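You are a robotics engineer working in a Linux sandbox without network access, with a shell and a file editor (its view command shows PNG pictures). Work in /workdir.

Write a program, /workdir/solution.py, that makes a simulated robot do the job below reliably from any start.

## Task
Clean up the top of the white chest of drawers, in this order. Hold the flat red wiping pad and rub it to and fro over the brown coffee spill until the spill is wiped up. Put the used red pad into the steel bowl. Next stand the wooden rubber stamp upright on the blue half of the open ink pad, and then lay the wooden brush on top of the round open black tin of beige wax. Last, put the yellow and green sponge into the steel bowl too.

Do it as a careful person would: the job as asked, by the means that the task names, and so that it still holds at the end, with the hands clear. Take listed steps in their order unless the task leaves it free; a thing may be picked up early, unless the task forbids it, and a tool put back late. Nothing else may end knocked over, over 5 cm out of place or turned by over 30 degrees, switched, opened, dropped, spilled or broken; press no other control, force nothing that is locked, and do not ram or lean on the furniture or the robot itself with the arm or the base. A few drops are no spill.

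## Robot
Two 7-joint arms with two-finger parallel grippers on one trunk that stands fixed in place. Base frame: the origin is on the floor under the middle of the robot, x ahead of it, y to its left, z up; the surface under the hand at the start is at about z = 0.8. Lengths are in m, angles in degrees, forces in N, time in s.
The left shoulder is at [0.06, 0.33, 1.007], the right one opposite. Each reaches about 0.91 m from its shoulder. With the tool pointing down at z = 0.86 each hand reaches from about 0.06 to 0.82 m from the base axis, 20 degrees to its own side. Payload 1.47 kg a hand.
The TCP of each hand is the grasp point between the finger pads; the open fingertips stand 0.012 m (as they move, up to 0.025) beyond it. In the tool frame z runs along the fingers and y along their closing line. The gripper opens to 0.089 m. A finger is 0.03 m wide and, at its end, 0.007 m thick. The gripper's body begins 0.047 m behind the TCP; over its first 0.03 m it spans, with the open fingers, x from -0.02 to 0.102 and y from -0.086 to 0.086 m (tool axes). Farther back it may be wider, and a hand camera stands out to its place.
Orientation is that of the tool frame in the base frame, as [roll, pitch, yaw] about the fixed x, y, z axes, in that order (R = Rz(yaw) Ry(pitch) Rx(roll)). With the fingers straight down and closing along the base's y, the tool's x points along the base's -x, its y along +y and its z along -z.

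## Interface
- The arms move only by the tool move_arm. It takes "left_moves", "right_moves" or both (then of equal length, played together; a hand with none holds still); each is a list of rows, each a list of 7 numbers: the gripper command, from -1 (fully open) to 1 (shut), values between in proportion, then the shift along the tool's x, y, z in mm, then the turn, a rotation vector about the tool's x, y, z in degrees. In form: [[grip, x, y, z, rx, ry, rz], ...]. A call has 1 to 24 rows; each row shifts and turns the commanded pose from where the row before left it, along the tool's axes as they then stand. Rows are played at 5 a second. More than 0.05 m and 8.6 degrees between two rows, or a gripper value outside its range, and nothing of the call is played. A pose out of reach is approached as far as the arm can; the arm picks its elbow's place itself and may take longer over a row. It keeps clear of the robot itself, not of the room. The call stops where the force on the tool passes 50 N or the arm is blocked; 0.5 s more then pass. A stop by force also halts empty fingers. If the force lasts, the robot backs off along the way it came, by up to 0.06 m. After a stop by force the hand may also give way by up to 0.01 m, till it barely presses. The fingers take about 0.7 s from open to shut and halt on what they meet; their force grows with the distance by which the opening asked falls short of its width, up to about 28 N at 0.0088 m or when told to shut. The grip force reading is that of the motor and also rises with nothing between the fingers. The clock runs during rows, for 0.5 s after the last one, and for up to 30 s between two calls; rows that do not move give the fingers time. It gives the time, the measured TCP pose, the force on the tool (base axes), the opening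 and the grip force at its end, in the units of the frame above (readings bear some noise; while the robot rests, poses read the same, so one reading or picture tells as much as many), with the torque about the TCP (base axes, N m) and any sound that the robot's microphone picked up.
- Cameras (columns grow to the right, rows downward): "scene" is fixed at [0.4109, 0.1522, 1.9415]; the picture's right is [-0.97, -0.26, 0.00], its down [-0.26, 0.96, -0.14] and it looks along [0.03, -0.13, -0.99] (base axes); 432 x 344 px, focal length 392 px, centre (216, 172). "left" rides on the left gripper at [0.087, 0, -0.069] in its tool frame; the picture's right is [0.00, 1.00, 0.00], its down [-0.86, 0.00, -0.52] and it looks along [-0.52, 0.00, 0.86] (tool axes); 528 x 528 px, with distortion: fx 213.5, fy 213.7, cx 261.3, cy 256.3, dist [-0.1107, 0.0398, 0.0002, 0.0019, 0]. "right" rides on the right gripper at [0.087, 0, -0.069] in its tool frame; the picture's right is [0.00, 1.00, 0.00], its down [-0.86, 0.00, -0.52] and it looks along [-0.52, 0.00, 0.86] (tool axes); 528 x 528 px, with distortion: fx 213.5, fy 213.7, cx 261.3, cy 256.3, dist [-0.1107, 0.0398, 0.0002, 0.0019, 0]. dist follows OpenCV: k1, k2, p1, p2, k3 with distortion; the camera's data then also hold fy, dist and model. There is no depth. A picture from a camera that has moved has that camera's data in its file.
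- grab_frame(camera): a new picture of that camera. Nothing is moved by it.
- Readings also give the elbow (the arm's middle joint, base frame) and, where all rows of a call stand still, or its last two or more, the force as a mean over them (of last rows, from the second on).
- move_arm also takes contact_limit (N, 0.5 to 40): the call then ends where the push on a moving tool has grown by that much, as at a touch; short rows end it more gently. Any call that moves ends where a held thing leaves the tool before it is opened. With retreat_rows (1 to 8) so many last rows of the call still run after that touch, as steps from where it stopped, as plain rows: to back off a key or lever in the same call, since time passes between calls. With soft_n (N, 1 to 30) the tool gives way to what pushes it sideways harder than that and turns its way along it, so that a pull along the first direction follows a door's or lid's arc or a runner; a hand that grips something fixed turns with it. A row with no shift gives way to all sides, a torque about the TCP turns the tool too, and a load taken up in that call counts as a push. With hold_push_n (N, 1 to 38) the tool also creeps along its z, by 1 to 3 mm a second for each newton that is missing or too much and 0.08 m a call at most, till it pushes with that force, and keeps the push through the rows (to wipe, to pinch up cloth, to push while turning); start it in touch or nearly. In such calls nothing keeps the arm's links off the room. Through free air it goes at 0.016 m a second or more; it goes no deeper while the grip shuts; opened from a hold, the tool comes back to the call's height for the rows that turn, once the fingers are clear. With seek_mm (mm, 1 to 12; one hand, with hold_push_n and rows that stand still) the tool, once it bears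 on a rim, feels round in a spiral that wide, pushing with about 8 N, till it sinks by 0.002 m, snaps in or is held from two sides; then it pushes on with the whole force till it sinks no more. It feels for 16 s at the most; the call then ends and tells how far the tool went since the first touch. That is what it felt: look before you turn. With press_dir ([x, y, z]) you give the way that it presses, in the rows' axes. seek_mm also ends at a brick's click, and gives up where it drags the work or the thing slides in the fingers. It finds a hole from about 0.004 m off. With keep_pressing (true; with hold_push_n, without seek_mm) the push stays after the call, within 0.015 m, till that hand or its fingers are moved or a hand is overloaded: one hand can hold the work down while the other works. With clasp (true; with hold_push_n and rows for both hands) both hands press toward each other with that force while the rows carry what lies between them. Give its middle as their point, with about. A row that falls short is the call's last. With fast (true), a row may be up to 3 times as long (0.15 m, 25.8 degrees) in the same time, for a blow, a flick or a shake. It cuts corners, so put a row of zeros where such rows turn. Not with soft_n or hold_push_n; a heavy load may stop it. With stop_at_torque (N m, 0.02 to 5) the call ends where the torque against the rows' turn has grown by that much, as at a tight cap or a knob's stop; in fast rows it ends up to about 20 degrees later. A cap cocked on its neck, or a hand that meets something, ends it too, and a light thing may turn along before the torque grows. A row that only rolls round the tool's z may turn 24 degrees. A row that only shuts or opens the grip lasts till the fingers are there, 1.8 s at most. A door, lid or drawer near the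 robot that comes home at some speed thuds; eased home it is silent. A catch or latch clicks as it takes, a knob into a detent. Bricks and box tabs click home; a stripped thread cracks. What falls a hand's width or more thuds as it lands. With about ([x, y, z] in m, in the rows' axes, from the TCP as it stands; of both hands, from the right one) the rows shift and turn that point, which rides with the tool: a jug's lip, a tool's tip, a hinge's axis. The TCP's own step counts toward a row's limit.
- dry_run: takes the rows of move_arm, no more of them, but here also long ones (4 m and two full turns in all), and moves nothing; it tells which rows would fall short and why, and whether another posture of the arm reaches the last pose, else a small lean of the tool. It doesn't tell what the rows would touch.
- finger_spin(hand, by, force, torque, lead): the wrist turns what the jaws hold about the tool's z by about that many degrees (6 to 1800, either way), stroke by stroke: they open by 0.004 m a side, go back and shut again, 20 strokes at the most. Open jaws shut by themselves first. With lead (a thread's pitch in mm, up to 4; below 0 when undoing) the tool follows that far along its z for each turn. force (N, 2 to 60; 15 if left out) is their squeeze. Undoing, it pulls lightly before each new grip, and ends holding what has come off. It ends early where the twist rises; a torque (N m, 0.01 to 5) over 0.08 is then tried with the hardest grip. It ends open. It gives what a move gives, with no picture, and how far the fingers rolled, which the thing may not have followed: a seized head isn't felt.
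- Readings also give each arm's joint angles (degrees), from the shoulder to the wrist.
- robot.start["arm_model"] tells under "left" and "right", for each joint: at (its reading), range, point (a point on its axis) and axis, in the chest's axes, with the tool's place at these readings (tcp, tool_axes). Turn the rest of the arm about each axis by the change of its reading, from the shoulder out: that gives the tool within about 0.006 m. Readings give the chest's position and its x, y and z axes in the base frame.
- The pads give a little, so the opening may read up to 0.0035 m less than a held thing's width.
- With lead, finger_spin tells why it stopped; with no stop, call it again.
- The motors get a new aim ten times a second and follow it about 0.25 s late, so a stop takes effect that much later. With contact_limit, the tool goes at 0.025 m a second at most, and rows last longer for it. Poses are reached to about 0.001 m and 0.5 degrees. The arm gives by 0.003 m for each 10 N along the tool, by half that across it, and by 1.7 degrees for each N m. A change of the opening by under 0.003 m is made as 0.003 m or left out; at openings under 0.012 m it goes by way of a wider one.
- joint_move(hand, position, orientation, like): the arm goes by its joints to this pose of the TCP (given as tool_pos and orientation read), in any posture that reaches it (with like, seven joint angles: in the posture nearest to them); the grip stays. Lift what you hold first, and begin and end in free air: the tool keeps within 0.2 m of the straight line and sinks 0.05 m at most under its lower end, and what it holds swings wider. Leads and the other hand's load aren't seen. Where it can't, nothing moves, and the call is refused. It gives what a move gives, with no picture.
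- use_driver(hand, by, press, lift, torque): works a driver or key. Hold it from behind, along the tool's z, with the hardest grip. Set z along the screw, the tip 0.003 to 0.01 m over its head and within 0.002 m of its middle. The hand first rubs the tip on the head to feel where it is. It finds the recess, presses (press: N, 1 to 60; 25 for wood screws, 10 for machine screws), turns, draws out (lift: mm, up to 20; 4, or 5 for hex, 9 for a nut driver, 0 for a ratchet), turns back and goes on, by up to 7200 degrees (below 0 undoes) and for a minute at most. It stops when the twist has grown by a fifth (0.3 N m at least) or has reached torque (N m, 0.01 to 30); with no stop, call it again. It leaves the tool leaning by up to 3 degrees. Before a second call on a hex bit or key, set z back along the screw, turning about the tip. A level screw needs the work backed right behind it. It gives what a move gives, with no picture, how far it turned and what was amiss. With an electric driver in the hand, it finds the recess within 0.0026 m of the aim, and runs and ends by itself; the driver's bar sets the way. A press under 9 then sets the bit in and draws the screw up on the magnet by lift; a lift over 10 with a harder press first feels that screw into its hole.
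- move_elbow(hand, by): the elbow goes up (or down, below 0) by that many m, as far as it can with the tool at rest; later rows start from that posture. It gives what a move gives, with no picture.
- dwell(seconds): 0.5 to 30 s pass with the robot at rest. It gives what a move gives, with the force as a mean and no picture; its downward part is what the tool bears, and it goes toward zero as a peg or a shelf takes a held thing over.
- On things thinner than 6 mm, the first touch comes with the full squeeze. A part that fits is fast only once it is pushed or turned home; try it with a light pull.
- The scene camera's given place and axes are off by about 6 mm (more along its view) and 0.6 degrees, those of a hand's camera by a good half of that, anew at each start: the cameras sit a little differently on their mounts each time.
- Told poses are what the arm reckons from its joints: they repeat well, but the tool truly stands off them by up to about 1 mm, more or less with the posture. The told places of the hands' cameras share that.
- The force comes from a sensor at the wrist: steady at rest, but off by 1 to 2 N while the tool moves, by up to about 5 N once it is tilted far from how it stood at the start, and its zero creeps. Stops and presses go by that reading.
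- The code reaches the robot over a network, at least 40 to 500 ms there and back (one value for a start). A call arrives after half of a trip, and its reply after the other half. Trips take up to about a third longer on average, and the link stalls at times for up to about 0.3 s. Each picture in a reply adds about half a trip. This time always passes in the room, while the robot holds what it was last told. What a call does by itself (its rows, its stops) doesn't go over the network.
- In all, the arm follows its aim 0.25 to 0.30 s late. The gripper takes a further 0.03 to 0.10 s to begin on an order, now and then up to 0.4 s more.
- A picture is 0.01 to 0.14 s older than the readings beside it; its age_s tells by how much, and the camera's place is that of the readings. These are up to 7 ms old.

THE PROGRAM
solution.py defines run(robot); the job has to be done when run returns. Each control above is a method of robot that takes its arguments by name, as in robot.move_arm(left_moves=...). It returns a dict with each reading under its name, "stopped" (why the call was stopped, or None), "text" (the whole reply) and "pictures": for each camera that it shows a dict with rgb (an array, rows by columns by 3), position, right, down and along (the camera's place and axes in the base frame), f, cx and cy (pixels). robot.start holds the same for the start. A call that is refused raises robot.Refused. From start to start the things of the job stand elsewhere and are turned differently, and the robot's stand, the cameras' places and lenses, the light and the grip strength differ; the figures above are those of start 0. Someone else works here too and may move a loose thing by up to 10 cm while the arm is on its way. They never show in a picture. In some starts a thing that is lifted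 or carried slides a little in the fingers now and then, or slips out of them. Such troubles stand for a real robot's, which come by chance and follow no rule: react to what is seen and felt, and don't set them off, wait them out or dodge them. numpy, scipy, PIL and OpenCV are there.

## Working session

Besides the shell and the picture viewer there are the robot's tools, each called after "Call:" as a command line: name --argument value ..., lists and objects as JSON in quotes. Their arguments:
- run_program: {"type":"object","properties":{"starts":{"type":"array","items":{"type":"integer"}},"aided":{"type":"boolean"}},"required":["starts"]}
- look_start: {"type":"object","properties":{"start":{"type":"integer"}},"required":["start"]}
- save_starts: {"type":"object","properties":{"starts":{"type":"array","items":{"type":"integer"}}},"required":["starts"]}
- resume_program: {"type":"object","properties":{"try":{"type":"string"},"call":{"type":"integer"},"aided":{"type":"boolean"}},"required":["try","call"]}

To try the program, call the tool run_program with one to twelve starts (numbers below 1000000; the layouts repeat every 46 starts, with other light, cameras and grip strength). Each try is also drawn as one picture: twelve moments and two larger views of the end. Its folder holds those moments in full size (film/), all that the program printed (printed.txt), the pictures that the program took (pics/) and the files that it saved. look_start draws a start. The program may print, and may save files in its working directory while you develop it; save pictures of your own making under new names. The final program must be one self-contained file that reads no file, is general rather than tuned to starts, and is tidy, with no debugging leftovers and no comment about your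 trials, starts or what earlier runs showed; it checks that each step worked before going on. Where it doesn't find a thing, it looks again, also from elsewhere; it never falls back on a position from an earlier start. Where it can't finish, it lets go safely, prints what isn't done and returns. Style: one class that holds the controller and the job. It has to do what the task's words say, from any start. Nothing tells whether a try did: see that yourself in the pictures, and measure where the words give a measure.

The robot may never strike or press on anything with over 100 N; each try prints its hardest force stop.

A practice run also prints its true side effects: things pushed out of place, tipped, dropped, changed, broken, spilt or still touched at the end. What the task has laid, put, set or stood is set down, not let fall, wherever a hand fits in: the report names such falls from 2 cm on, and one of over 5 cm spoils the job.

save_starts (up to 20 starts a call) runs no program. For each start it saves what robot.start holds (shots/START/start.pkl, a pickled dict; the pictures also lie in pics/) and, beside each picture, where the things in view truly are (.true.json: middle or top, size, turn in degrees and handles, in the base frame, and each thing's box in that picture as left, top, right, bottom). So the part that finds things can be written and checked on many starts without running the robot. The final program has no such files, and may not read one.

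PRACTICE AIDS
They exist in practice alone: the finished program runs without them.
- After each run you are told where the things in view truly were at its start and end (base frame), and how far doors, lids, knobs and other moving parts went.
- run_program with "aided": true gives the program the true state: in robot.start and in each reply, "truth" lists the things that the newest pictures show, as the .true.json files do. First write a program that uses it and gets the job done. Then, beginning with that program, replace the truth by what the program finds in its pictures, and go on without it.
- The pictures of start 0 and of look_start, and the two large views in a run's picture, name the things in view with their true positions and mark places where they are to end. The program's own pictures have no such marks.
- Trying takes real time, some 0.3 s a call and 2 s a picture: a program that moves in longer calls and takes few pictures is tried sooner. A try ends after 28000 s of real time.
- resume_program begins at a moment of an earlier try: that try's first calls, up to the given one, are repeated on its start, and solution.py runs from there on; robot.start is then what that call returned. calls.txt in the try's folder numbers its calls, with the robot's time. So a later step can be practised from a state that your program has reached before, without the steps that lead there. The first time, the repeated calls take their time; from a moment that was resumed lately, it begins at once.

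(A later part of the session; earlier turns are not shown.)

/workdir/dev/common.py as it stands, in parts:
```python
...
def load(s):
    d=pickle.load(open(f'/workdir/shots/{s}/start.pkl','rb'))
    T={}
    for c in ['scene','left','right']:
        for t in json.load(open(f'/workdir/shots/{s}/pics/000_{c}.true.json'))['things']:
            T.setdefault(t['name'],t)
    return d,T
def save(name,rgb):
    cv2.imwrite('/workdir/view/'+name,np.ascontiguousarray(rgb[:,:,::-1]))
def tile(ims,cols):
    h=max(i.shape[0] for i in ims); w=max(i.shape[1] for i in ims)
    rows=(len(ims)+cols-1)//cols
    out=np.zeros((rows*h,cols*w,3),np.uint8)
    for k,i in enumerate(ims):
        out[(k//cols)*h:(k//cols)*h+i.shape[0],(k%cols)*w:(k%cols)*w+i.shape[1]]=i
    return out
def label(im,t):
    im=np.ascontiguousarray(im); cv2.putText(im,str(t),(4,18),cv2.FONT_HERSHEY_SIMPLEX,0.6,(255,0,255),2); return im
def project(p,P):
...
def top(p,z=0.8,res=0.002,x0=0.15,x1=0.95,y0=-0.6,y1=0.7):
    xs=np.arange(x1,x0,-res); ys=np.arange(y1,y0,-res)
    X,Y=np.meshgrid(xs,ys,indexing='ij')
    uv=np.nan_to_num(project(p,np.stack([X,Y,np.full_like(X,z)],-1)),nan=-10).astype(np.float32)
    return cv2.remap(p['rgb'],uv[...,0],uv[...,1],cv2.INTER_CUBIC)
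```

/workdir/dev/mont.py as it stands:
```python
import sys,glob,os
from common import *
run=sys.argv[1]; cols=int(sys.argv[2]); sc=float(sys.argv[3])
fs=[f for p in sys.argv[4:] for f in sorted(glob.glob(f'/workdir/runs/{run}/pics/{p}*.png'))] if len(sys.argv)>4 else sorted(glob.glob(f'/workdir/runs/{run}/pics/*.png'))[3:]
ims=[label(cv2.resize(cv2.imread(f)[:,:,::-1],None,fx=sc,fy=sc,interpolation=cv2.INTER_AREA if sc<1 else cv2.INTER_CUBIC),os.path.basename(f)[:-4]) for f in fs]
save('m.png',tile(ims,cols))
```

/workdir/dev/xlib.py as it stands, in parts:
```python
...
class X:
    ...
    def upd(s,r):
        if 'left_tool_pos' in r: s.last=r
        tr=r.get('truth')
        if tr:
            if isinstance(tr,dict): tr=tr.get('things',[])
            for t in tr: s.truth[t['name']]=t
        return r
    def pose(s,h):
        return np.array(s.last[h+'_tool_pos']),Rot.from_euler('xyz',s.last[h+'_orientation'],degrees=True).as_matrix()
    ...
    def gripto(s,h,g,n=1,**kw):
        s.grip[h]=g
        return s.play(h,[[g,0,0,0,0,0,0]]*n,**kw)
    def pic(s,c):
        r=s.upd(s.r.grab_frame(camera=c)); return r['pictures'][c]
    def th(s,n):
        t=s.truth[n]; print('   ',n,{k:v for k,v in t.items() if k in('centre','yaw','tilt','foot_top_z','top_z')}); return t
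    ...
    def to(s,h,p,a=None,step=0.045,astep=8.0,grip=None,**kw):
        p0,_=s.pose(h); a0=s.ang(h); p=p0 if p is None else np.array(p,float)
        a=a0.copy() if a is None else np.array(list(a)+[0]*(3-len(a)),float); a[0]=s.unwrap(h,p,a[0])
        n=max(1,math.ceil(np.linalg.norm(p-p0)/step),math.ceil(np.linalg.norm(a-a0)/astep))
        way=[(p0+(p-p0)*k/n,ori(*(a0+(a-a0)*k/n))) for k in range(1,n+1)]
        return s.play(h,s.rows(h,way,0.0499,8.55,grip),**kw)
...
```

View /workdir/view/m.png

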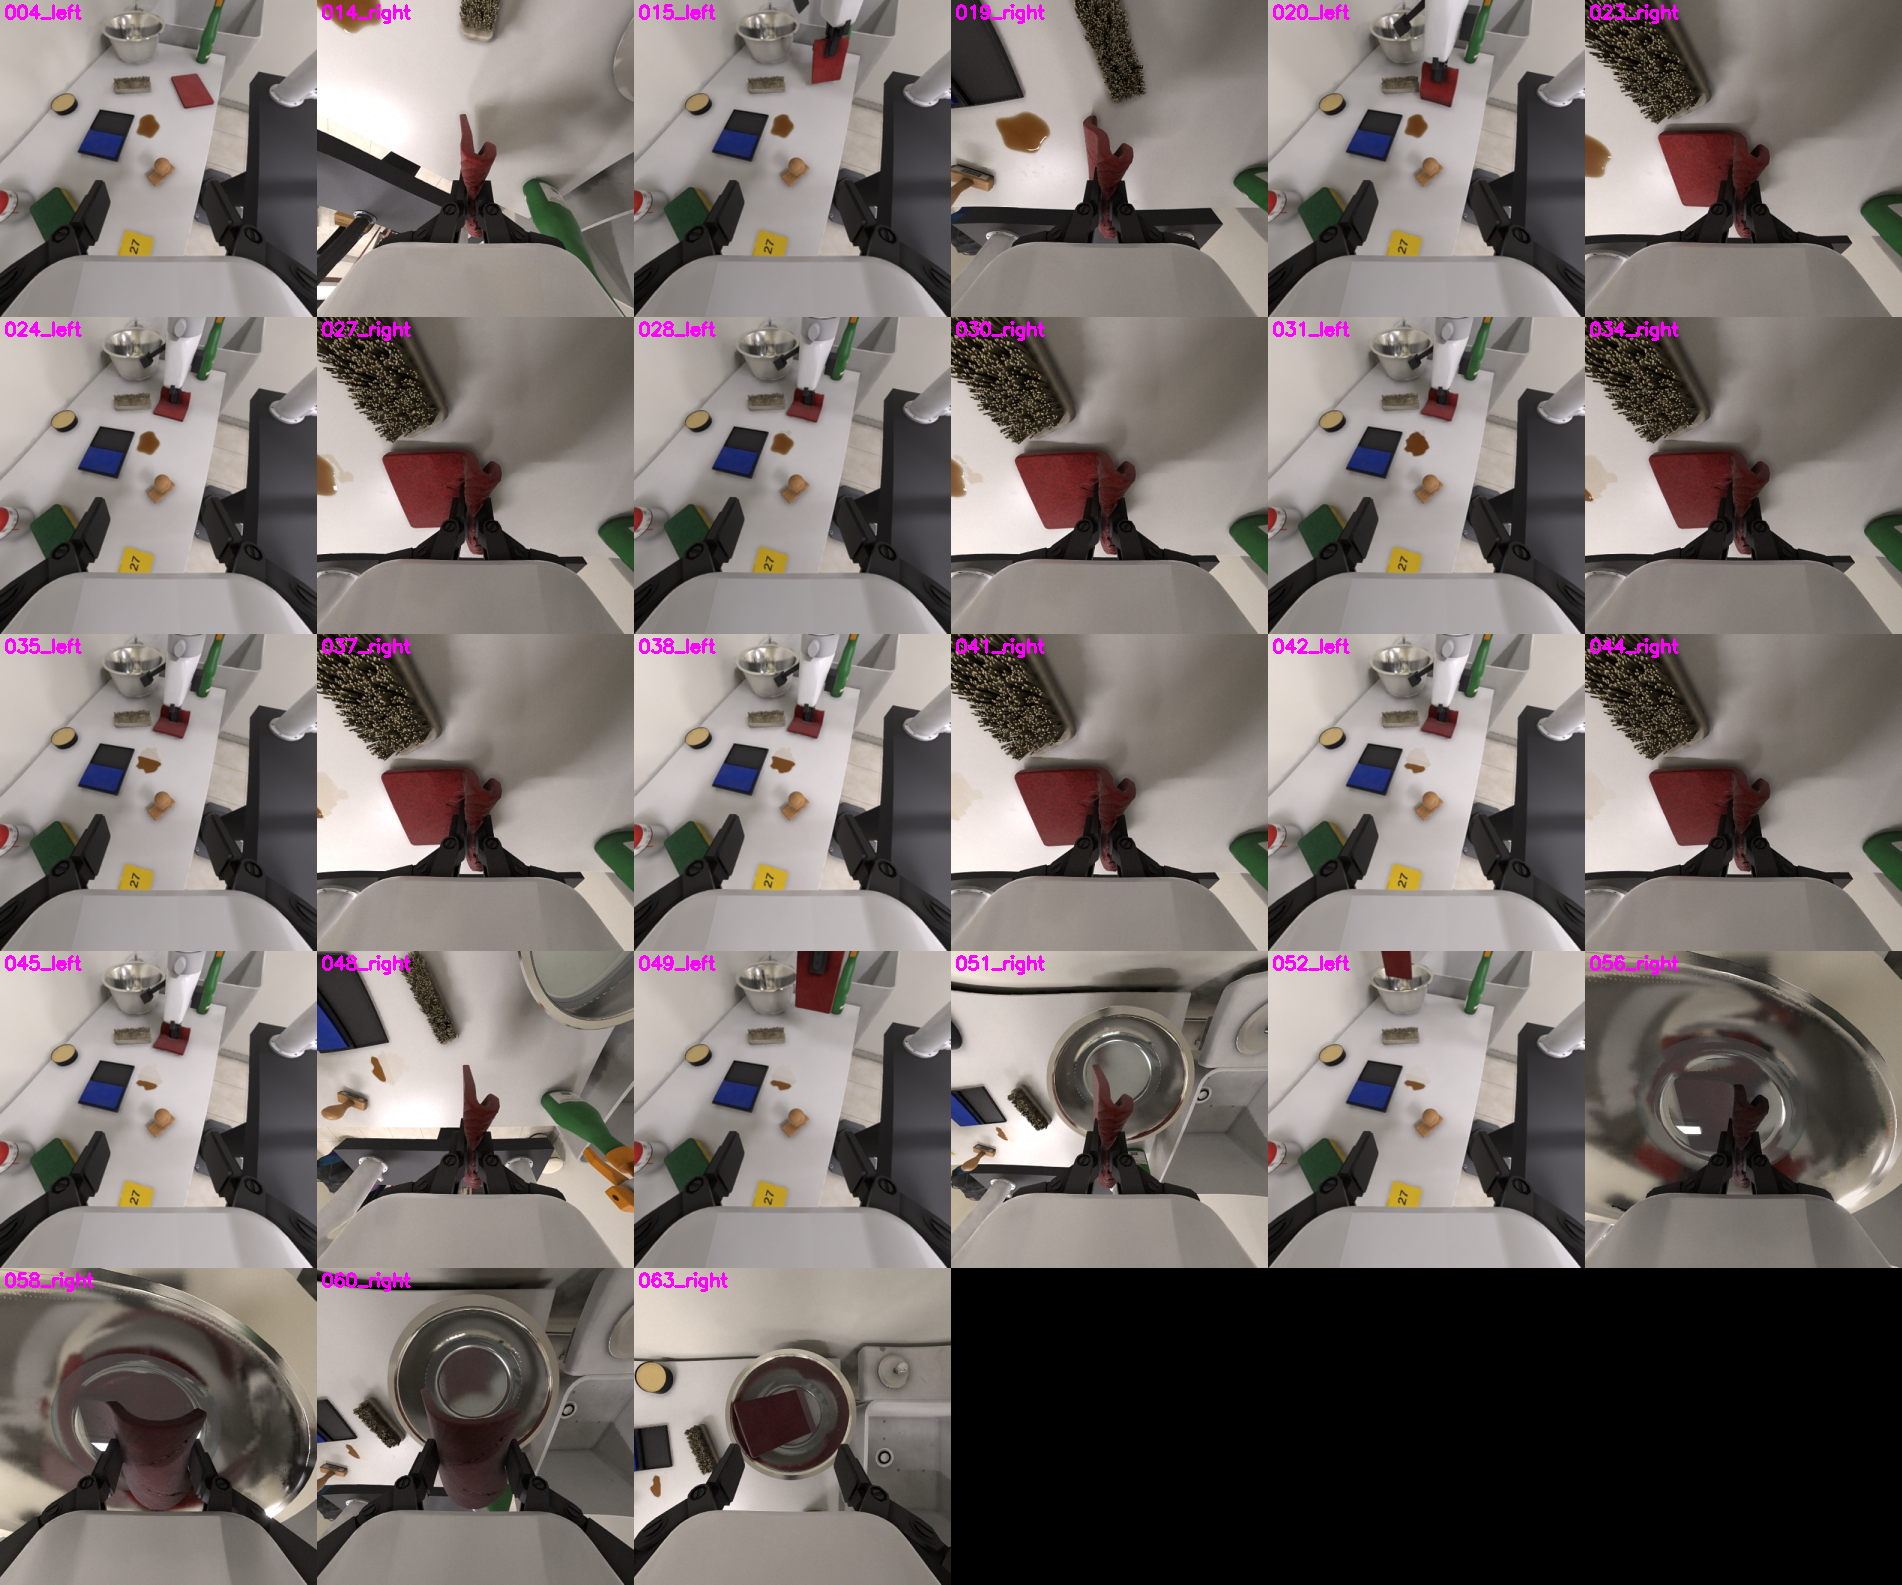

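```bash
cd /workdir/dev; cat >> common.py <<'E'
def loadpic(f):
    p=json.load(open(f[:-4]+'.json')); p={k:(np.array(v) if isinstance(v,list) else v) for k,v in p.items()}
    p['rgb']=np.ascontiguousarray(cv2.imread(f)[:,:,::-1]); return p
def grid(im,res,x1,y1,step=0.02):
    im=np.ascontiguousarray(im)
    for i in range(im.shape[0]):
        x=x1-i*res
        if abs(x/step-round(x/step))<res/step/2: im[i,::4]=(0,160,255); cv2.putText(im,'%.2f'%x,(0,i),0,0.3,(0,0,255))
    for j in range(im.shape[1]):
        y=y1-j*res
        if abs(y/step-round(y/step))<res/step/2: im[::4,j]=(0,160,255); cv2.putText(im,'%.2f'%y,(j-12,im.shape[0]-3),0,0.3,(0,0,255))
    return im
E
python3 -c "
from common import *
ims=[]
for n in ['024','028','031','035','038','042','045','052']:
    p=loadpic(f'/workdir/runs/009_start0/pics/{n}_left.png')
    ims.append(label(grid(top(p,res=0.0005,x0=0.42,x1=0.58,y0=-0.08,y1=0.10),0.0005,0.58,0.10),n))
save('m.png',tile(ims,4))
p=loadpic('/workdir/runs/009_start0/pics/049_left.png'); q=loadpic('/workdir/runs/009_start0/pics/024_left.png')
save('m2.png',tile([cv2.resize(q['rgb'][0:200,150:400],None,fx=3.5,fy=3.5,interpolation=cv2.INTER_CUBIC),cv2.resize(loadpic('/workdir/runs/009_start0/pics/063_right.png')['rgb'][110:370,130:390],None,fx=2.7,fy=2.7,interpolation=cv2.INTER_CUBIC)],2))
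"
```

```text
(no output)
```

View /workdir/view/m.png

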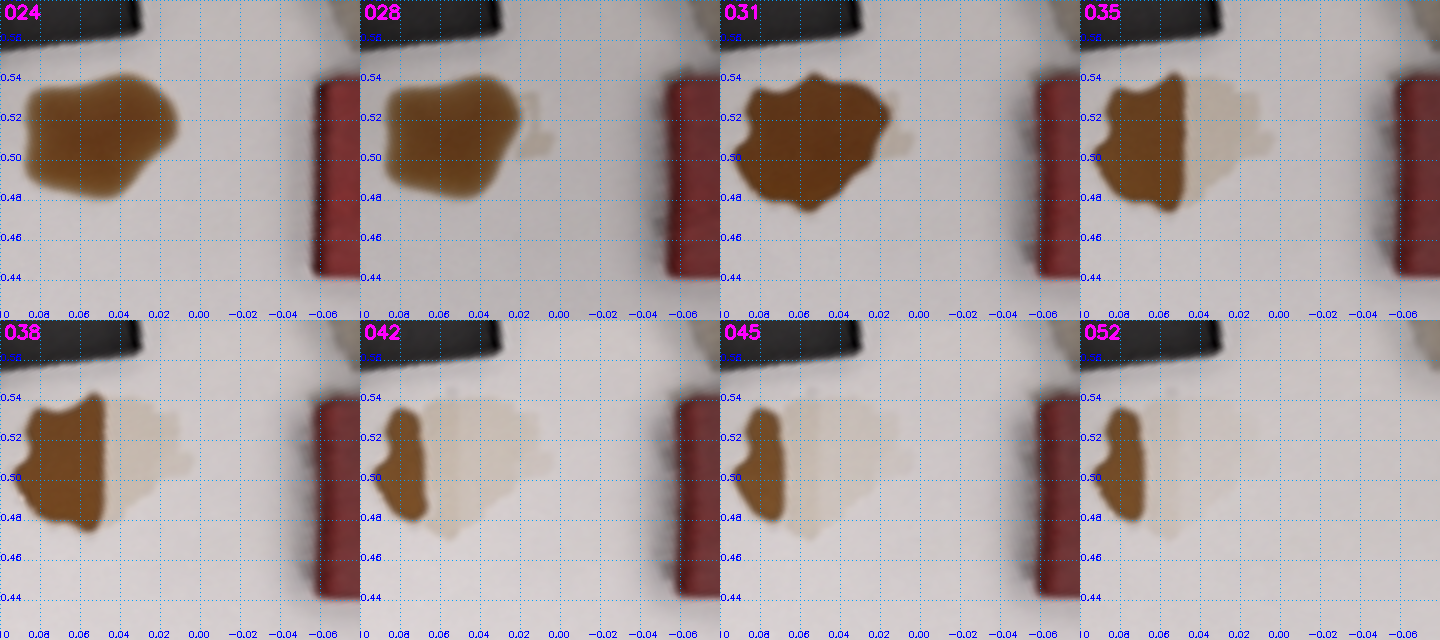

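View /workdir/view/m2.png

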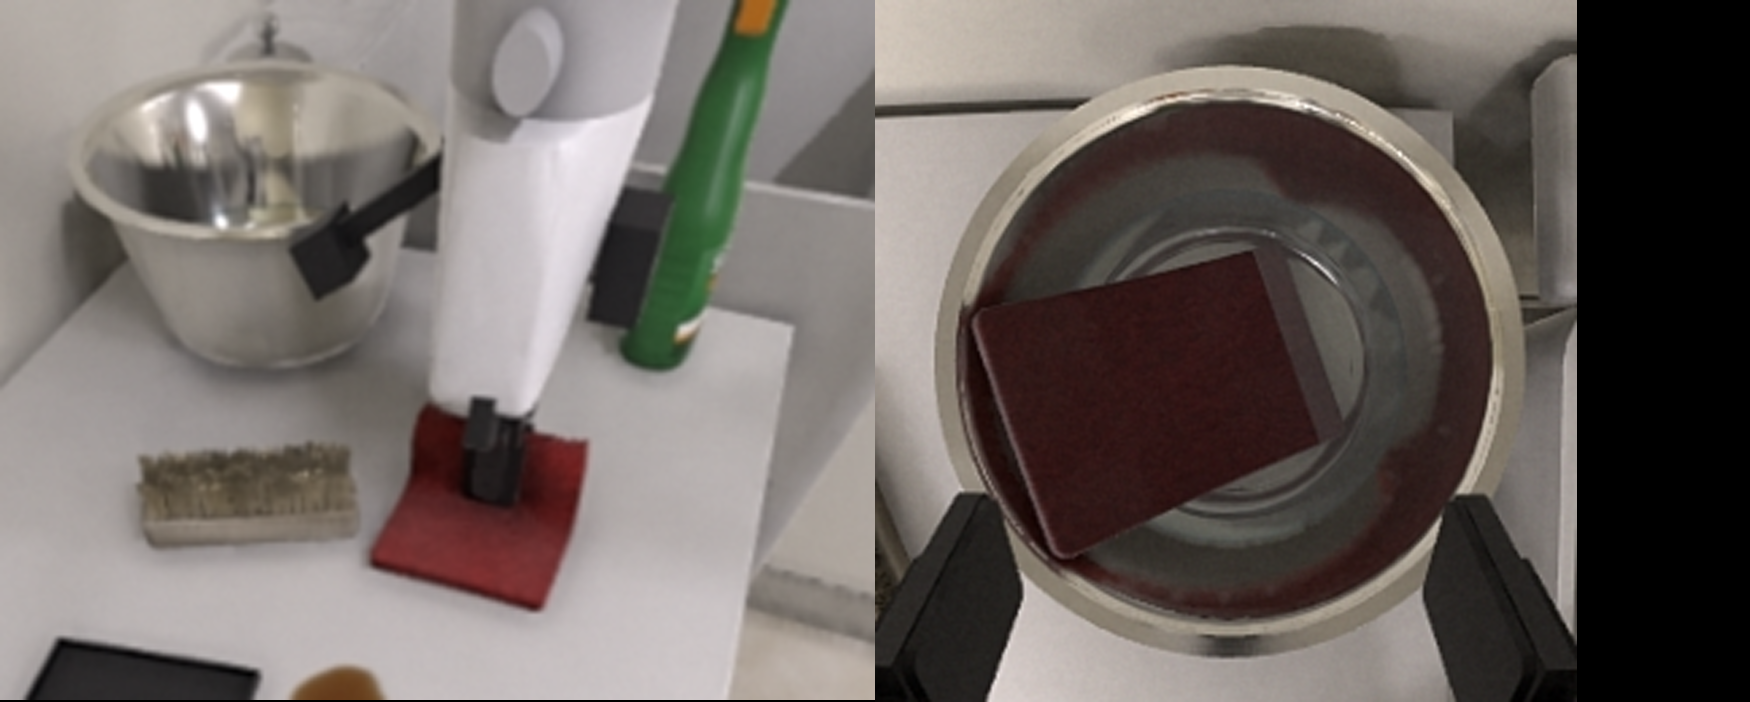

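```bash
cd /workdir/dev; cat > e7.py <<'E'
def run(robot):
    x=X(robot)
    T=dict(x.truth)
    x.to('left',[0.42,0.24,1.1],(-60,0))
    x.to('left',[0.45,0.16,0.98],(-90,85))
    x.to('right',[0.45,-0.12,1.1],(0,))
    x.to('right',[0.45,-0.12,0.92],(0,)); x.pic('left')
    x.to('right',[0.45,-0.12,0.92],(90,)); x.pic('left')
    x.gripto('right',0); x.pic('left')
    x.gripto('right',1); x.pic('left')
    x.to('right',[0.45,-0.12,0.92],(0,40)); x.pic('left')
    # brush
    b=np.array(T['pale wax brush']['centre']); yaw=T['pale wax brush']['yaw']-90
    x.to('right',b+[0,0,0.1],(yaw,0))
    x.to('right',b+[0,0,0.0],(yaw,0),step=0.004,contact_limit=2); x.pic('left')
    x.gripto('right',1,3,hold_push_n=5); x.pic('left')
    x.to('right',b+[0,0,0.1],(yaw,0))
    x.to('right',b+[0,0,0.1],(yaw,35),grip=-0.3)
    x.to('right',b+[0,0,-0.005],(yaw,35),step=0.004,contact_limit=3); x.pic('left'); x.pic('right')
    p,_=x.pose('right'); x.to('right',p+[0,0,0.008])
    x.gripto('right',1); x.pic('right'); x.th('pale wax brush')
    x.to('right',p+[0,0,0.08]); x.pic('right'); x.pic('left'); x.th('pale wax brush')
    x.upd(robot.dwell(seconds=1)); print(x.last['text'])
    x.to('right',p+[0,0,0.0],step=0.005,contact_limit=3)
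    x.gripto('right',0); x.to('right',p+[0,0,0.12]); x.pic('right'); x.th('pale wax brush')
    x.to('right',[0.42,-0.14,1.0],(80,60),grip=-1)
    # stamp
    s=np.array(T['rubber stamp']['centre']); yaw=T['rubber stamp']['yaw']
    x.to('left',[0.42,0.2,1.0],(yaw,0))
    x.to('left',[s[0],s[1],0.93],(yaw,0)); x.pic('left')
    x.to('left',[s[0],s[1],0.865],(yaw,0)); x.pic('right')
    x.gripto('left',1); x.pic('right'); x.pic('left'); x.th('rubber stamp')
    x.to('left',[s[0],s[1],0.92]); x.pic('left'); x.pic('right'); x.th('rubber stamp')
    k=np.array(T['ink pad']['centre'])
    x.to('left',[k[0],k[1],0.92],(T['ink pad']['yaw']+180,))
    x.to('left',[k[0],k[1],0.86],step=0.004,contact_limit=3); x.pic('right')
    x.gripto('left',-0.5); x.to('left',[k[0],k[1],0.96]); x.pic('left'); x.th('rubber stamp')
    # sponge
    t=T['sponge']; c=np.array(t['centre']); k=np.array(t['corners']); e=max([k[1]-k[0],k[2]-k[1]],key=np.linalg.norm)
    yaw=(math.degrees(math.atan2(e[1],e[0]))+90)%180-90+180
    x.to('left',[c[0],c[1],1.0],(yaw,),grip=-1); x.pic('left')
    x.to('left',[c[0],c[1],0.835])
    x.gripto('left',-0.2); x.pic('left'); x.gripto('left',0.1); x.pic('left'); x.gripto('left',1); x.pic('left'); print(x.truth['sponge'])
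    x.to('left',[c[0],c[1],0.9]); x.pic('left'); x.pic('right');print(x.truth['sponge'])
    x.to('left',[c[0],c[1],0.82],step=0.004,contact_limit=3)
    x.gripto('left',-1); x.to('left',[c[0],c[1],0.95]); x.pic('left'); print(x.truth['sponge'])
E
cat xlib.py e7.py > ../solution.py
```

```text
(no output)
```

Call:
run_program --starts '[0]' --aided true

```text
start 0: the program ran to its end; ended at 92 s after 68 calls; force stops 0; side effects: scouring pad was laid on the spill, not wiped over it; sponge was let fall 3 cm into its place; picture: runs/010_start0/film.png
truly, at the start (base frame, m): scouring pad middle [0.431, -0.134, 0.805], turned 123.0 degrees; steel bowl middle [0.693, -0.281, 0.848], turned 95.0 degrees; rubber stamp middle [0.434, 0.168, 0.839], turned 62.0 degrees; ink pad middle [0.603, 0.147, 0.807], turned -173.0 degrees; pale wax brush middle [0.613, -0.071, 0.818], turned 113.0 degrees; open tin of shoe wax middle [0.789, 0.064, 0.809], turned 11.0 degrees; sponge middle [0.604, 0.326, 0.816]; proofer spray trigger middle [0.43, -0.301, 0.98], turned to -0.0 degrees (shut 0.0, open 20.0); proofer spray middle [0.43, -0.332, 0.912], turned -90.0 degrees
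truly, at the end (base frame, m): scouring pad middle [0.431, -0.134, 0.805], turned 123.0 degrees; steel bowl middle [0.693, -0.281, 0.848], turned 95.0 degrees; rubber stamp middle [0.59, 0.146, 0.853], turned 20.0 degrees; ink pad middle [0.603, 0.147, 0.807], turned -173.0 degrees; pale wax brush middle [0.614, -0.071, 0.818], turned 113.0 degrees; open tin of shoe wax middle [0.789, 0.064, 0.809], turned 11.0 degrees; sponge middle [0.568, 0.35, 0.816]; dial middle [0.71, 0.35, 0.848], turned to 0.0 degrees (shut 0.0, open 355.0); kitchen timer middle [0.71, 0.35, 0.817], turned -90.0 degrees; measuring jug middle [0.635, 0.49, 0.872], turned 0.0 degrees; job card middle [0.43, 0.35, 0.801], turned -85.0 degrees; proofer spray middle [0.43, -0.332, 0.912], turned -90.0 degrees; navy shoelace middle [0.473, 0.527, 0.802]; ink pad lid middle [0.611, 0.074, 0.802], turned to 180.0 degrees (shut 0.0, open 180.0); top right supply chest drawer middle [0.521, -0.137, 0.68], slid to 0.0 (shut 0.0, open 0.393); shoe dryer cord middle [0.798, 0.598, 0.899]
truly, parts that move: proofer spray trigger turns from 0 (shut) to 20 (open) degrees: -0 at the start, -0 to -0 on the way, -0 at the end; ink pad lid turns from 0 (shut) to 180 (open) degrees: 180 at the start, 180 to 180 on the way, 180 at the end; dial turns from 0 (shut) to 355 (open) degrees: 0 at the start, 0 to 0 on the way, 0 at the end; top left supply chest drawer slides from 0 (shut) to 393 (open) mm: 0 at the start, 0 to 0 on the way, 0 at the end; top right supply chest drawer slides from 0 (shut) to 393 (open) mm: 0 at the start, 0 to 0 on the way, 0 at the end; second right supply chest drawer slides from 0 (shut) to 393 (open) mm: 0 at the start, 0 to 0 on the way, 0 at the end
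.04, 0.0] gap 0.0664 gf 0.0 q [175.0, -70.8, -97.3, 53.9, 109.4, -94.5, -113.6] stop None []
    rubber stamp {'centre': [0.59, 0.146, 0.853], 'yaw': 20.0, 'tilt': 0, 'foot_top_z': [0.814, 0.892]}
t=77.4 left [0.5937, 0.2736, 0.9706] [179.5, -0.3, 112.9] F [-0.3, 0.0, 0.2] T [0.02, -0.05, 0.0] gap 0.0887 gf 0.0 q [174.4, -58.9, -131.0, 36.1, 138.9, -94.8, -46.3] stop None []
t=79.1 left [0.6042, 0.3253, 0.8372] [179.5, -0.2, 112.7] F [0.0, -0.6, 2.1] T [0.01, 0.0, 0.01] gap 0.0887 gf 0.1 q [163.5, -60.4, -136.7, 57.7, 141.1, -74.1, -46.6] stop None []
t=80.8 left [0.605, 0.3255, 0.8402] [179.1, 0.0, 113.0] F [-0.3, -0.2, 8.5] T [0.0, -0.08, 0.07] gap 0.0557 gf 7.2 q [163.3, -60.1, -136.4, 57.9, 141.0, -73.9, -46.2] stop None []
t=82.8 left [0.6056, 0.3257, 0.8416] [179.5, 0.1, 113.1] F [-0.3, -0.4, 11.6] T [0.03, -0.06, 0.06] gap 0.0423 gf 9.3 q [163.4, -60.6, -136.1, 56.7, 141.0, -74.7, -46.6] stop None []
t=84.7 left [0.6047, 0.3254, 0.8451] [179.3, 0.1, 112.7] F [-3.0, -1.1, 17.2] T [-0.05, 0.05, -0.05] gap 0.0128 gf 16.6 q [163.2, -60.2, -135.7, 57.2, 140.8, -74.9, -46.7] stop None []
{'name': 'sponge', 'centre': [0.606, 0.327, 0.815], 'corners': [[0.65, 0.328, 0.82], [0.578, 0.375, 0.818], [0.564, 0.324, 0.818], [0.632, 0.278, 0.816]], 'top_z': 0.833}
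t=86.0 left [0.6036, 0.325, 0.8902] [179.6, -0.3, 112.7] F [-0.1, -0.2, -0.6] T [-0.01, -0.01, 0.01] gap 0.0 gf 2.5 q [163.8, -59.4, -132.2, 51.7, 139.5, -82.0, -47.5] stop None []
{'name': 'sponge', 'centre': [0.602, 0.34, 0.846], 'corners': [[0.651, 0.331, 0.855], [0.59, 0.393, 0.86], [0.555, 0.343, 0.855], [0.613, 0.291, 0.822]], 'top_z': 0.882}
t=88.9 left [0.6042, 0.3262, 0.8657] [179.5, -0.3, 112.7] F [-0.2, 0.8, 0.9] T [-0.02, -0.07, 0.03] gap 0.0 gf 2.9 q [163.7, -59.7, -134.9, 54.5, 140.8, -78.2, -47.4] stop stopped in row 8 (left hand): the force on the tool changed by as much as was asked; the commanded pose now lies on the row's line, as far along as the tool got []
t=90.4 left [0.6038, 0.3264, 0.8657] [179.5, -0.4, 112.8] F [-0.3, 0.0, -0.3] T [0.0, -0.04, 0.02] gap 0.0887 gf 0.1 q [163.5, -59.5, -134.8, 54.9, 140.8, -78.0, -47.2] stop None []
t=91.6 left [0.6042, 0.3264, 0.9504] [179.5, -0.3, 112.8] F [-0.4, 0.1, 0.0] T [-0.01, -0.05, 0.0] gap 0.0887 gf 0.0 q [169.0, -61.5, -129.6, 35.0, 136.7, -93.7, -51.9] stop None []
{'name': 'sponge', 'centre': [0.568, 0.35, 0.816], 'corners': [[0.621, 0.342, 0.829], [0.554, 0.402, 0.803], [0.514, 0.357, 0.803], [0.581, 0.297, 0.829]], 'top_z': 0.832}
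```

```bash
cd /workdir/dev; R=$(ls ../runs | tail -1); python3 mont.py $R 6 0.6;  grep -E '^(t=|   |\{|right_mean)' ../runs/$R/printed.txt | sed 's/ T \[[^]]*\]//; s/stop stopped in row/STOP/; s/stop None \[\]//' | cut -c1-190 | head -46
```

```text
t=3.6 left [0.42, 0.2403, 1.0993] [179.9, 0.1, -59.8] F [-0.1, -0.1, 0.1] gap 0.0887 gf 0.0 q [31.4, -21.1, -13.8, 115.5, -5.0, 85.2, -41.0] 
t=6.7 left [0.4503, 0.1595, 0.9806] [-178.2, -85.2, -92.0] F [-0.6, -0.4, -1.6] gap 0.0887 gf 0.1 q [89.4, -51.8, -92.3, 140.6, 44.6, 51.4, -125.0] 
t=12.0 right [0.4509, -0.1197, 1.0999] [179.9, 0.1, -0.2] F [-0.1, 0.1, 0.0] gap 0.0887 gf 0.0 q [32.6, -6.3, -4.0, 102.0, -0.5, 84.4, 28.9] 
t=13.5 right [0.4494, -0.1201, 0.9207] [179.8, 0.2, -0.1] F [-0.2, -0.1, -0.1] gap 0.0887 gf 0.0 q [31.5, -1.9, -3.1, 127.0, -0.2, 55.1, 28.6] 
t=16.8 right [0.4498, -0.1199, 0.919] [179.8, -0.3, 90.2] F [-0.1, 0.0, 0.0] gap 0.0887 gf 0.0 q [31.8, -2.1, -3.5, 127.7, 0.1, 54.1, -61.9] 
t=18.4 right [0.4498, -0.1199, 0.919] [179.8, -0.3, 90.2] F [-0.1, -0.1, -0.1] gap 0.0441 gf 0.0 q [31.8, -2.1, -3.5, 127.7, 0.0, 54.1, -61.9] 
t=19.9 right [0.4498, -0.1199, 0.919] [179.8, -0.3, 90.2] F [0.1, -0.1, 0.0] gap 0.0 gf 22.3 q [31.8, -2.1, -3.5, 127.7, 0.0, 54.1, -61.9] 
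t=23.4 right [0.4495, -0.1201, 0.9194] [179.9, -40.1, 0.0] F [0.1, 0.4, 0.4] gap 0.0 gf 22.2 q [-19.7, -25.5, 52.3, 156.8, -23.6, 5.9, 58.6] 
t=25.5 right [0.6125, -0.0704, 0.9192] [-179.7, 0.1, 23.2] F [0.0, 0.3, 1.0] gap 0.0 gf 21.9 q [-1.8, 34.6, 36.3, 83.8, -20.8, 68.5, 14.2] 
t=29.5 right [0.6129, -0.0709, 0.8606] [179.7, 0.0, 23.0] F [-0.2, -0.2, 0.6] gap 0.0 gf 21.9 q [-0.8, 37.9, 33.9, 88.3, -23.3, 61.1, 16.0] STOP 17 (right hand): the force on the tool change
t=31.1 right [0.6131, -0.0708, 0.8605] [179.7, 0.0, 23.0] F [-2.9, -1.9, 6.6] gap 0.0 gf 21.3 q [-0.7, 37.9, 33.9, 88.3, -23.4, 61.0, 16.0] 
t=32.4 right [0.6122, -0.0706, 0.9146] [-179.8, 0.1, 23.1] F [0.0, -0.1, 0.3] gap 0.0 gf 22.3 q [-1.1, 34.4, 35.1, 84.4, -20.3, 67.7, 14.0] 
t=34.1 right [0.6133, -0.0715, 0.9178] [179.9, -34.9, 23.0] F [-0.4, 0.5, 0.2] gap 0.058 gf 0.1 q [-4.6, 16.0, 27.8, 122.3, -34.6, 10.1, 29.3] 
t=39.8 right [0.6144, -0.0716, 0.8267] [180.0, -34.9, 22.9] F [0.1, 0.5, 0.8] gap 0.058 gf 0.1 q [16.0, 26.8, 2.3, 119.8, -55.2, -2.4, 50.6] STOP 24 (right hand): the force on the tool chang
t=41.2 right [0.6139, -0.0713, 0.8344] [179.9, -34.8, 23.0] F [-0.2, 0.3, 0.3] gap 0.058 gf 0.1 q [13.6, 25.7, 5.3, 120.3, -53.7, -0.9, 48.5] 
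t=43.0 right [0.6145, -0.0712, 0.8351] [-179.9, -35.0, 22.9] F [-0.9, 0.2, 3.4] gap 0.036 gf 27.3 q [13.8, 25.7, 5.0, 120.2, -53.8, -1.2, 48.8] 
    pale wax brush {'centre': [0.614, -0.071, 0.818], 'yaw': 113.0, 'tilt': 0, 'foot_top_z': [0.8, 0.836]}
t=44.5 right [0.614, -0.0713, 0.9055] [-180.0, -34.8, 23.0] F [-0.2, 0.6, -0.3] gap 0.036 gf 27.6 q [-2.9, 17.5, 25.6, 122.1, -37.4, 8.8, 31.7] 
    pale wax brush {'centre': [0.613, -0.071, 0.889], 'yaw': 113.0, 'tilt': 0, 'foot_top_z': [0.871, 0.908]}
right_mean force: [-0.11, 0.52, -0.16]
t=50.6 right [0.6146, -0.0709, 0.8353] [-180.0, -34.9, 23.0] F [-0.3, 0.3, 0.5] gap 0.036 gf 27.4 q [14.1, 25.7, 4.8, 120.3, -53.0, -1.1, 48.1] STOP 16 (right hand): the force on the tool ch
t=51.7 right [0.6146, -0.0709, 0.8353] [-180.0, -34.9, 22.9] F [-0.1, 0.3, 0.3] gap 0.0447 gf 0.0 q [14.0, 25.7, 4.8, 120.3, -53.0, -1.1, 48.1] 
t=53.0 right [0.6141, -0.0715, 0.9456] [180.0, -34.8, 23.0] F [-0.1, 0.3, 0.3] gap 0.0447 gf 0.1 q [-8.7, 13.2, 33.1, 121.5, -27.4, 13.8, 23.2] 
    pale wax brush {'centre': [0.614, -0.071, 0.818], 'yaw': 113.0, 'tilt': 0, 'foot_top_z': [0.8, 0.836]}
t=55.8 right [0.4202, -0.14, 0.9998] [179.1, -60.0, 80.6] F [0.2, 1.0, 0.6] gap 0.0887 gf 0.2 q [-102.5, 61.6, 111.2, 155.3, -1.8, 26.9, -68.7] 
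t=61.0 left [0.4207, 0.2003, 1.0005] [179.9, 0.1, 61.8] F [-0.5, 0.0, 0.2] gap 0.0887 gf 0.0 q [146.5, -23.4, -109.1, 98.5, 157.1, -74.6, -76.0] 
t=62.1 left [0.4337, 0.1682, 0.9298] [-179.8, -0.1, 62.2] F [-0.4, 0.2, 0.2] gap 0.0887 gf 0.1 q [156.9, -32.6, -113.5, 101.0, 147.8, -68.4, -65.0] 
t=63.5 left [0.4336, 0.1681, 0.8641] [-179.9, -0.1, 62.2] F [-0.1, -0.1, 0.4] gap 0.0887 gf 0.0 q [157.9, -38.6, -114.4, 107.2, 139.6, -61.6, -57.9] 
t=65.8 left [0.4336, 0.1681, 0.8645] [-179.9, -0.1, 62.2] F [-0.1, 0.1, 0.2] gap 0.0313 gf 28.0 q [157.8, -38.6, -114.3, 107.2, 139.7, -61.6, -57.9] 
    rubber stamp {'centre': [0.434, 0.168, 0.839], 'yaw': 62.0, 'tilt': 0, 'foot_top_z': [0.8, 0.878]}
t=67.3 left [0.4344, 0.1679, 0.9213] [-179.9, -0.1, 62.2] F [0.1, 0.0, -0.8] gap 0.0313 gf 27.9 q [155.5, -35.3, -110.3, 102.2, 144.3, -68.5, -61.9] 
    rubber stamp {'centre': [0.435, 0.168, 0.895], 'yaw': 62.0, 'tilt': 0, 'foot_top_z': [0.856, 0.934]}
t=69.7 left [0.5685, 0.1509, 0.9188] [179.7, -0.3, 17.7] F [-0.2, -0.5, -0.4] gap 0.0313 gf 27.7 q [175.2, -68.3, -100.2, 54.1, 113.3, -94.4, -113.9] 
t=71.3 left [0.5743, 0.1512, 0.9056] [179.6, -0.3, 17.8] F [-0.1, -0.1, -0.5] gap 0.0313 gf 27.4 q [175.7, -71.2, -97.6, 52.7, 109.3, -95.0, -114.1] 
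t=72.8 left [0.5743, 0.1512, 0.9057] [179.6, -0.3, 17.9] F [-0.4, 0.0, 0.1] gap 0.0664 gf 0.1 q [175.7, -71.2, -97.6, 52.7, 109.4, -95.0, -114.1] 
t=73.8 left [0.5748, 0.1518, 0.9088] [179.1, -0.8, 17.8] F [-0.3, 0.0, 0.1] gap 0.0664 gf 0.0 q [175.0, -70.8, -97.3, 53.9, 109.4, -94.5, -113.6] 
    rubber stamp {'centre': [0.59, 0.146, 0.853], 'yaw': 20.0, 'tilt': 0, 'foot_top_z': [0.814, 0.892]}
t=77.4 left [0.5937, 0.2736, 0.9706] [179.5, -0.3, 112.9] F [-0.3, 0.0, 0.2] gap 0.0887 gf 0.0 q [174.4, -58.9, -131.0, 36.1, 138.9, -94.8, -46.3] 
t=79.1 left [0.6042, 0.3253, 0.8372] [179.5, -0.2, 112.7] F [0.0, -0.6, 2.1] gap 0.0887 gf 0.1 q [163.5, -60.4, -136.7, 57.7, 141.1, -74.1, -46.6] 
t=80.8 left [0.605, 0.3255, 0.8402] [179.1, 0.0, 113.0] F [-0.3, -0.2, 8.5] gap 0.0557 gf 7.2 q [163.3, -60.1, -136.4, 57.9, 141.0, -73.9, -46.2] 
t=82.8 left [0.6056, 0.3257, 0.8416] [179.5, 0.1, 113.1] F [-0.3, -0.4, 11.6] gap 0.0423 gf 9.3 q [163.4, -60.6, -136.1, 56.7, 141.0, -74.7, -46.6] 
t=84.7 left [0.6047, 0.3254, 0.8451] [179.3, 0.1, 112.7] F [-3.0, -1.1, 17.2] gap 0.0128 gf 16.6 q [163.2, -60.2, -135.7, 57.2, 140.8, -74.9, -46.7] 
{'name': 'sponge', 'centre': [0.606, 0.327, 0.815], 'corners': [[0.65, 0.328, 0.82], [0.578, 0.375, 0.818], [0.564, 0.324, 0.818], [0.632, 0.278, 0.816]], 'top_z': 0.833}
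t=86.0 left [0.6036, 0.325, 0.8902] [179.6, -0.3, 112.7] F [-0.1, -0.2, -0.6] gap 0.0 gf 2.5 q [163.8, -59.4, -132.2, 51.7, 139.5, -82.0, -47.5] 
{'name': 'sponge', 'centre': [0.602, 0.34, 0.846], 'corners': [[0.651, 0.331, 0.855], [0.59, 0.393, 0.86], [0.555, 0.343, 0.855], [0.613, 0.291, 0.822]], 'top_z': 0.882}
t=88.9 left [0.6042, 0.3262, 0.8657] [179.5, -0.3, 112.7] F [-0.2, 0.8, 0.9] gap 0.0 gf 2.9 q [163.7, -59.7, -134.9, 54.5, 140.8, -78.2, -47.4] STOP 8 (left hand): the force on the tool chan
```

View /workdir/view/m.png

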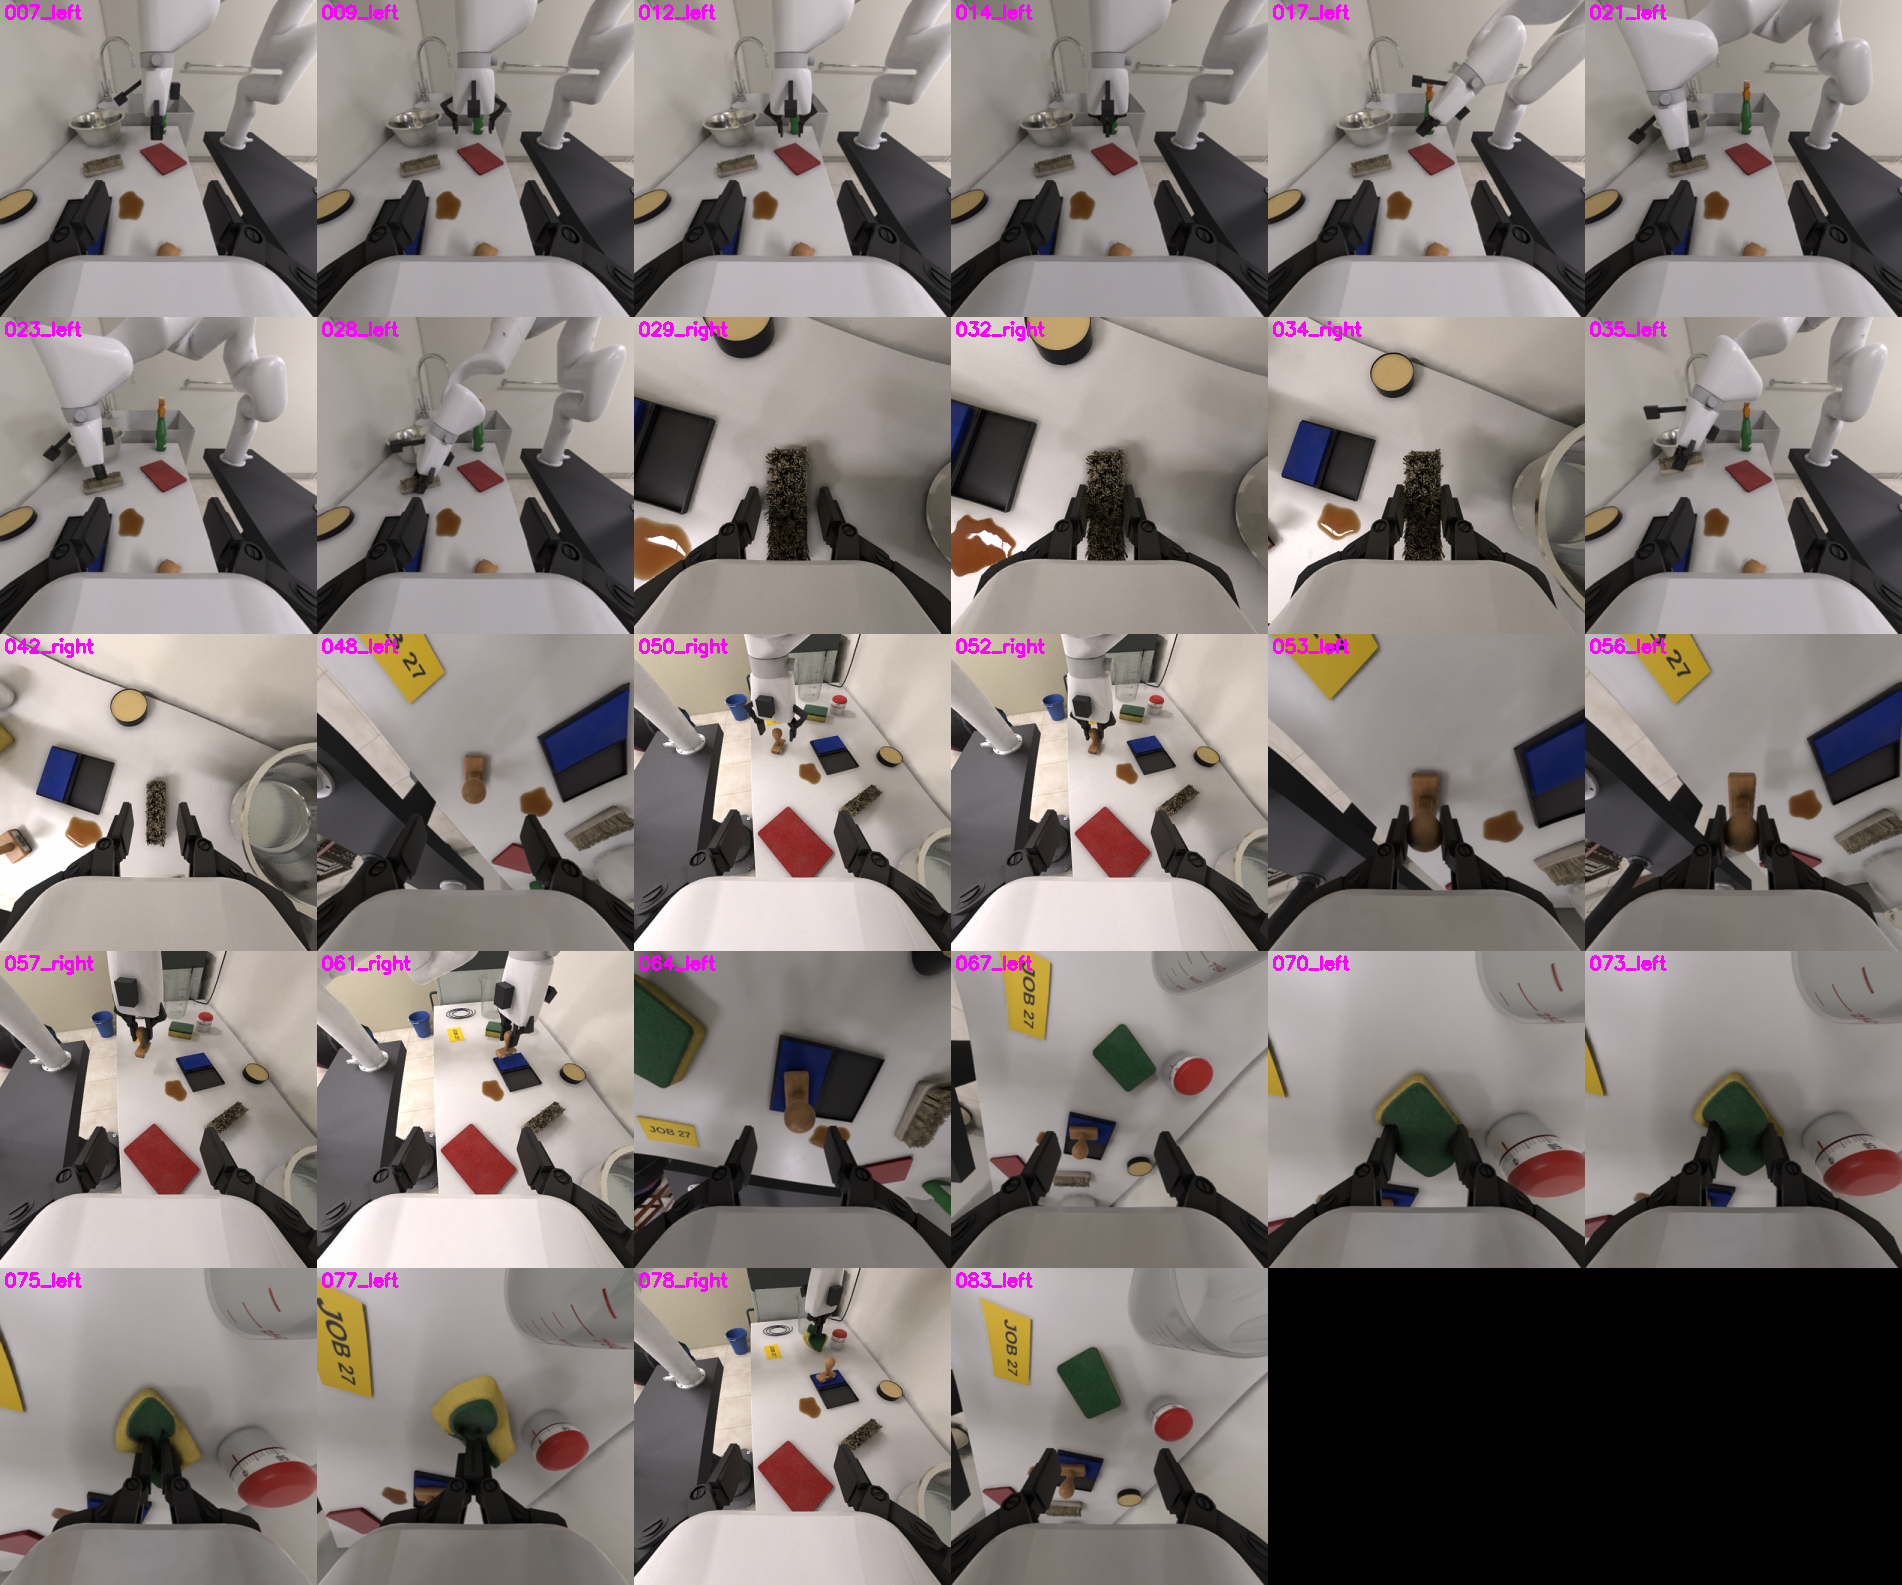

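```bash
cd /workdir/dev; python3 -c "
from common import *
ims=[]
for n,z0 in [('007',0.9207),('009',0.919),('012',0.919),('014',0.919)]:
    p=loadpic(f'/workdir/runs/010_start0/pics/{n}_left.png')
    res=0.0007
    us=np.arange(0.16,-0.16,-res); vs=np.arange(0.40,-0.06,-res)
    V,U=np.meshgrid(vs,us,indexing='ij')
    uv=project(p,np.stack([0.4497+U,np.full_like(U,-0.12),z0+V],-1)).astype(np.float32)
    im=cv2.remap(p['rgb'],uv[...,0],uv[...,1],cv2.INTER_CUBIC)
    ims.append(grid(im,res,0.40,0.16))
save('m.png',tile(ims,4))
"
```

```text
(no output)
```

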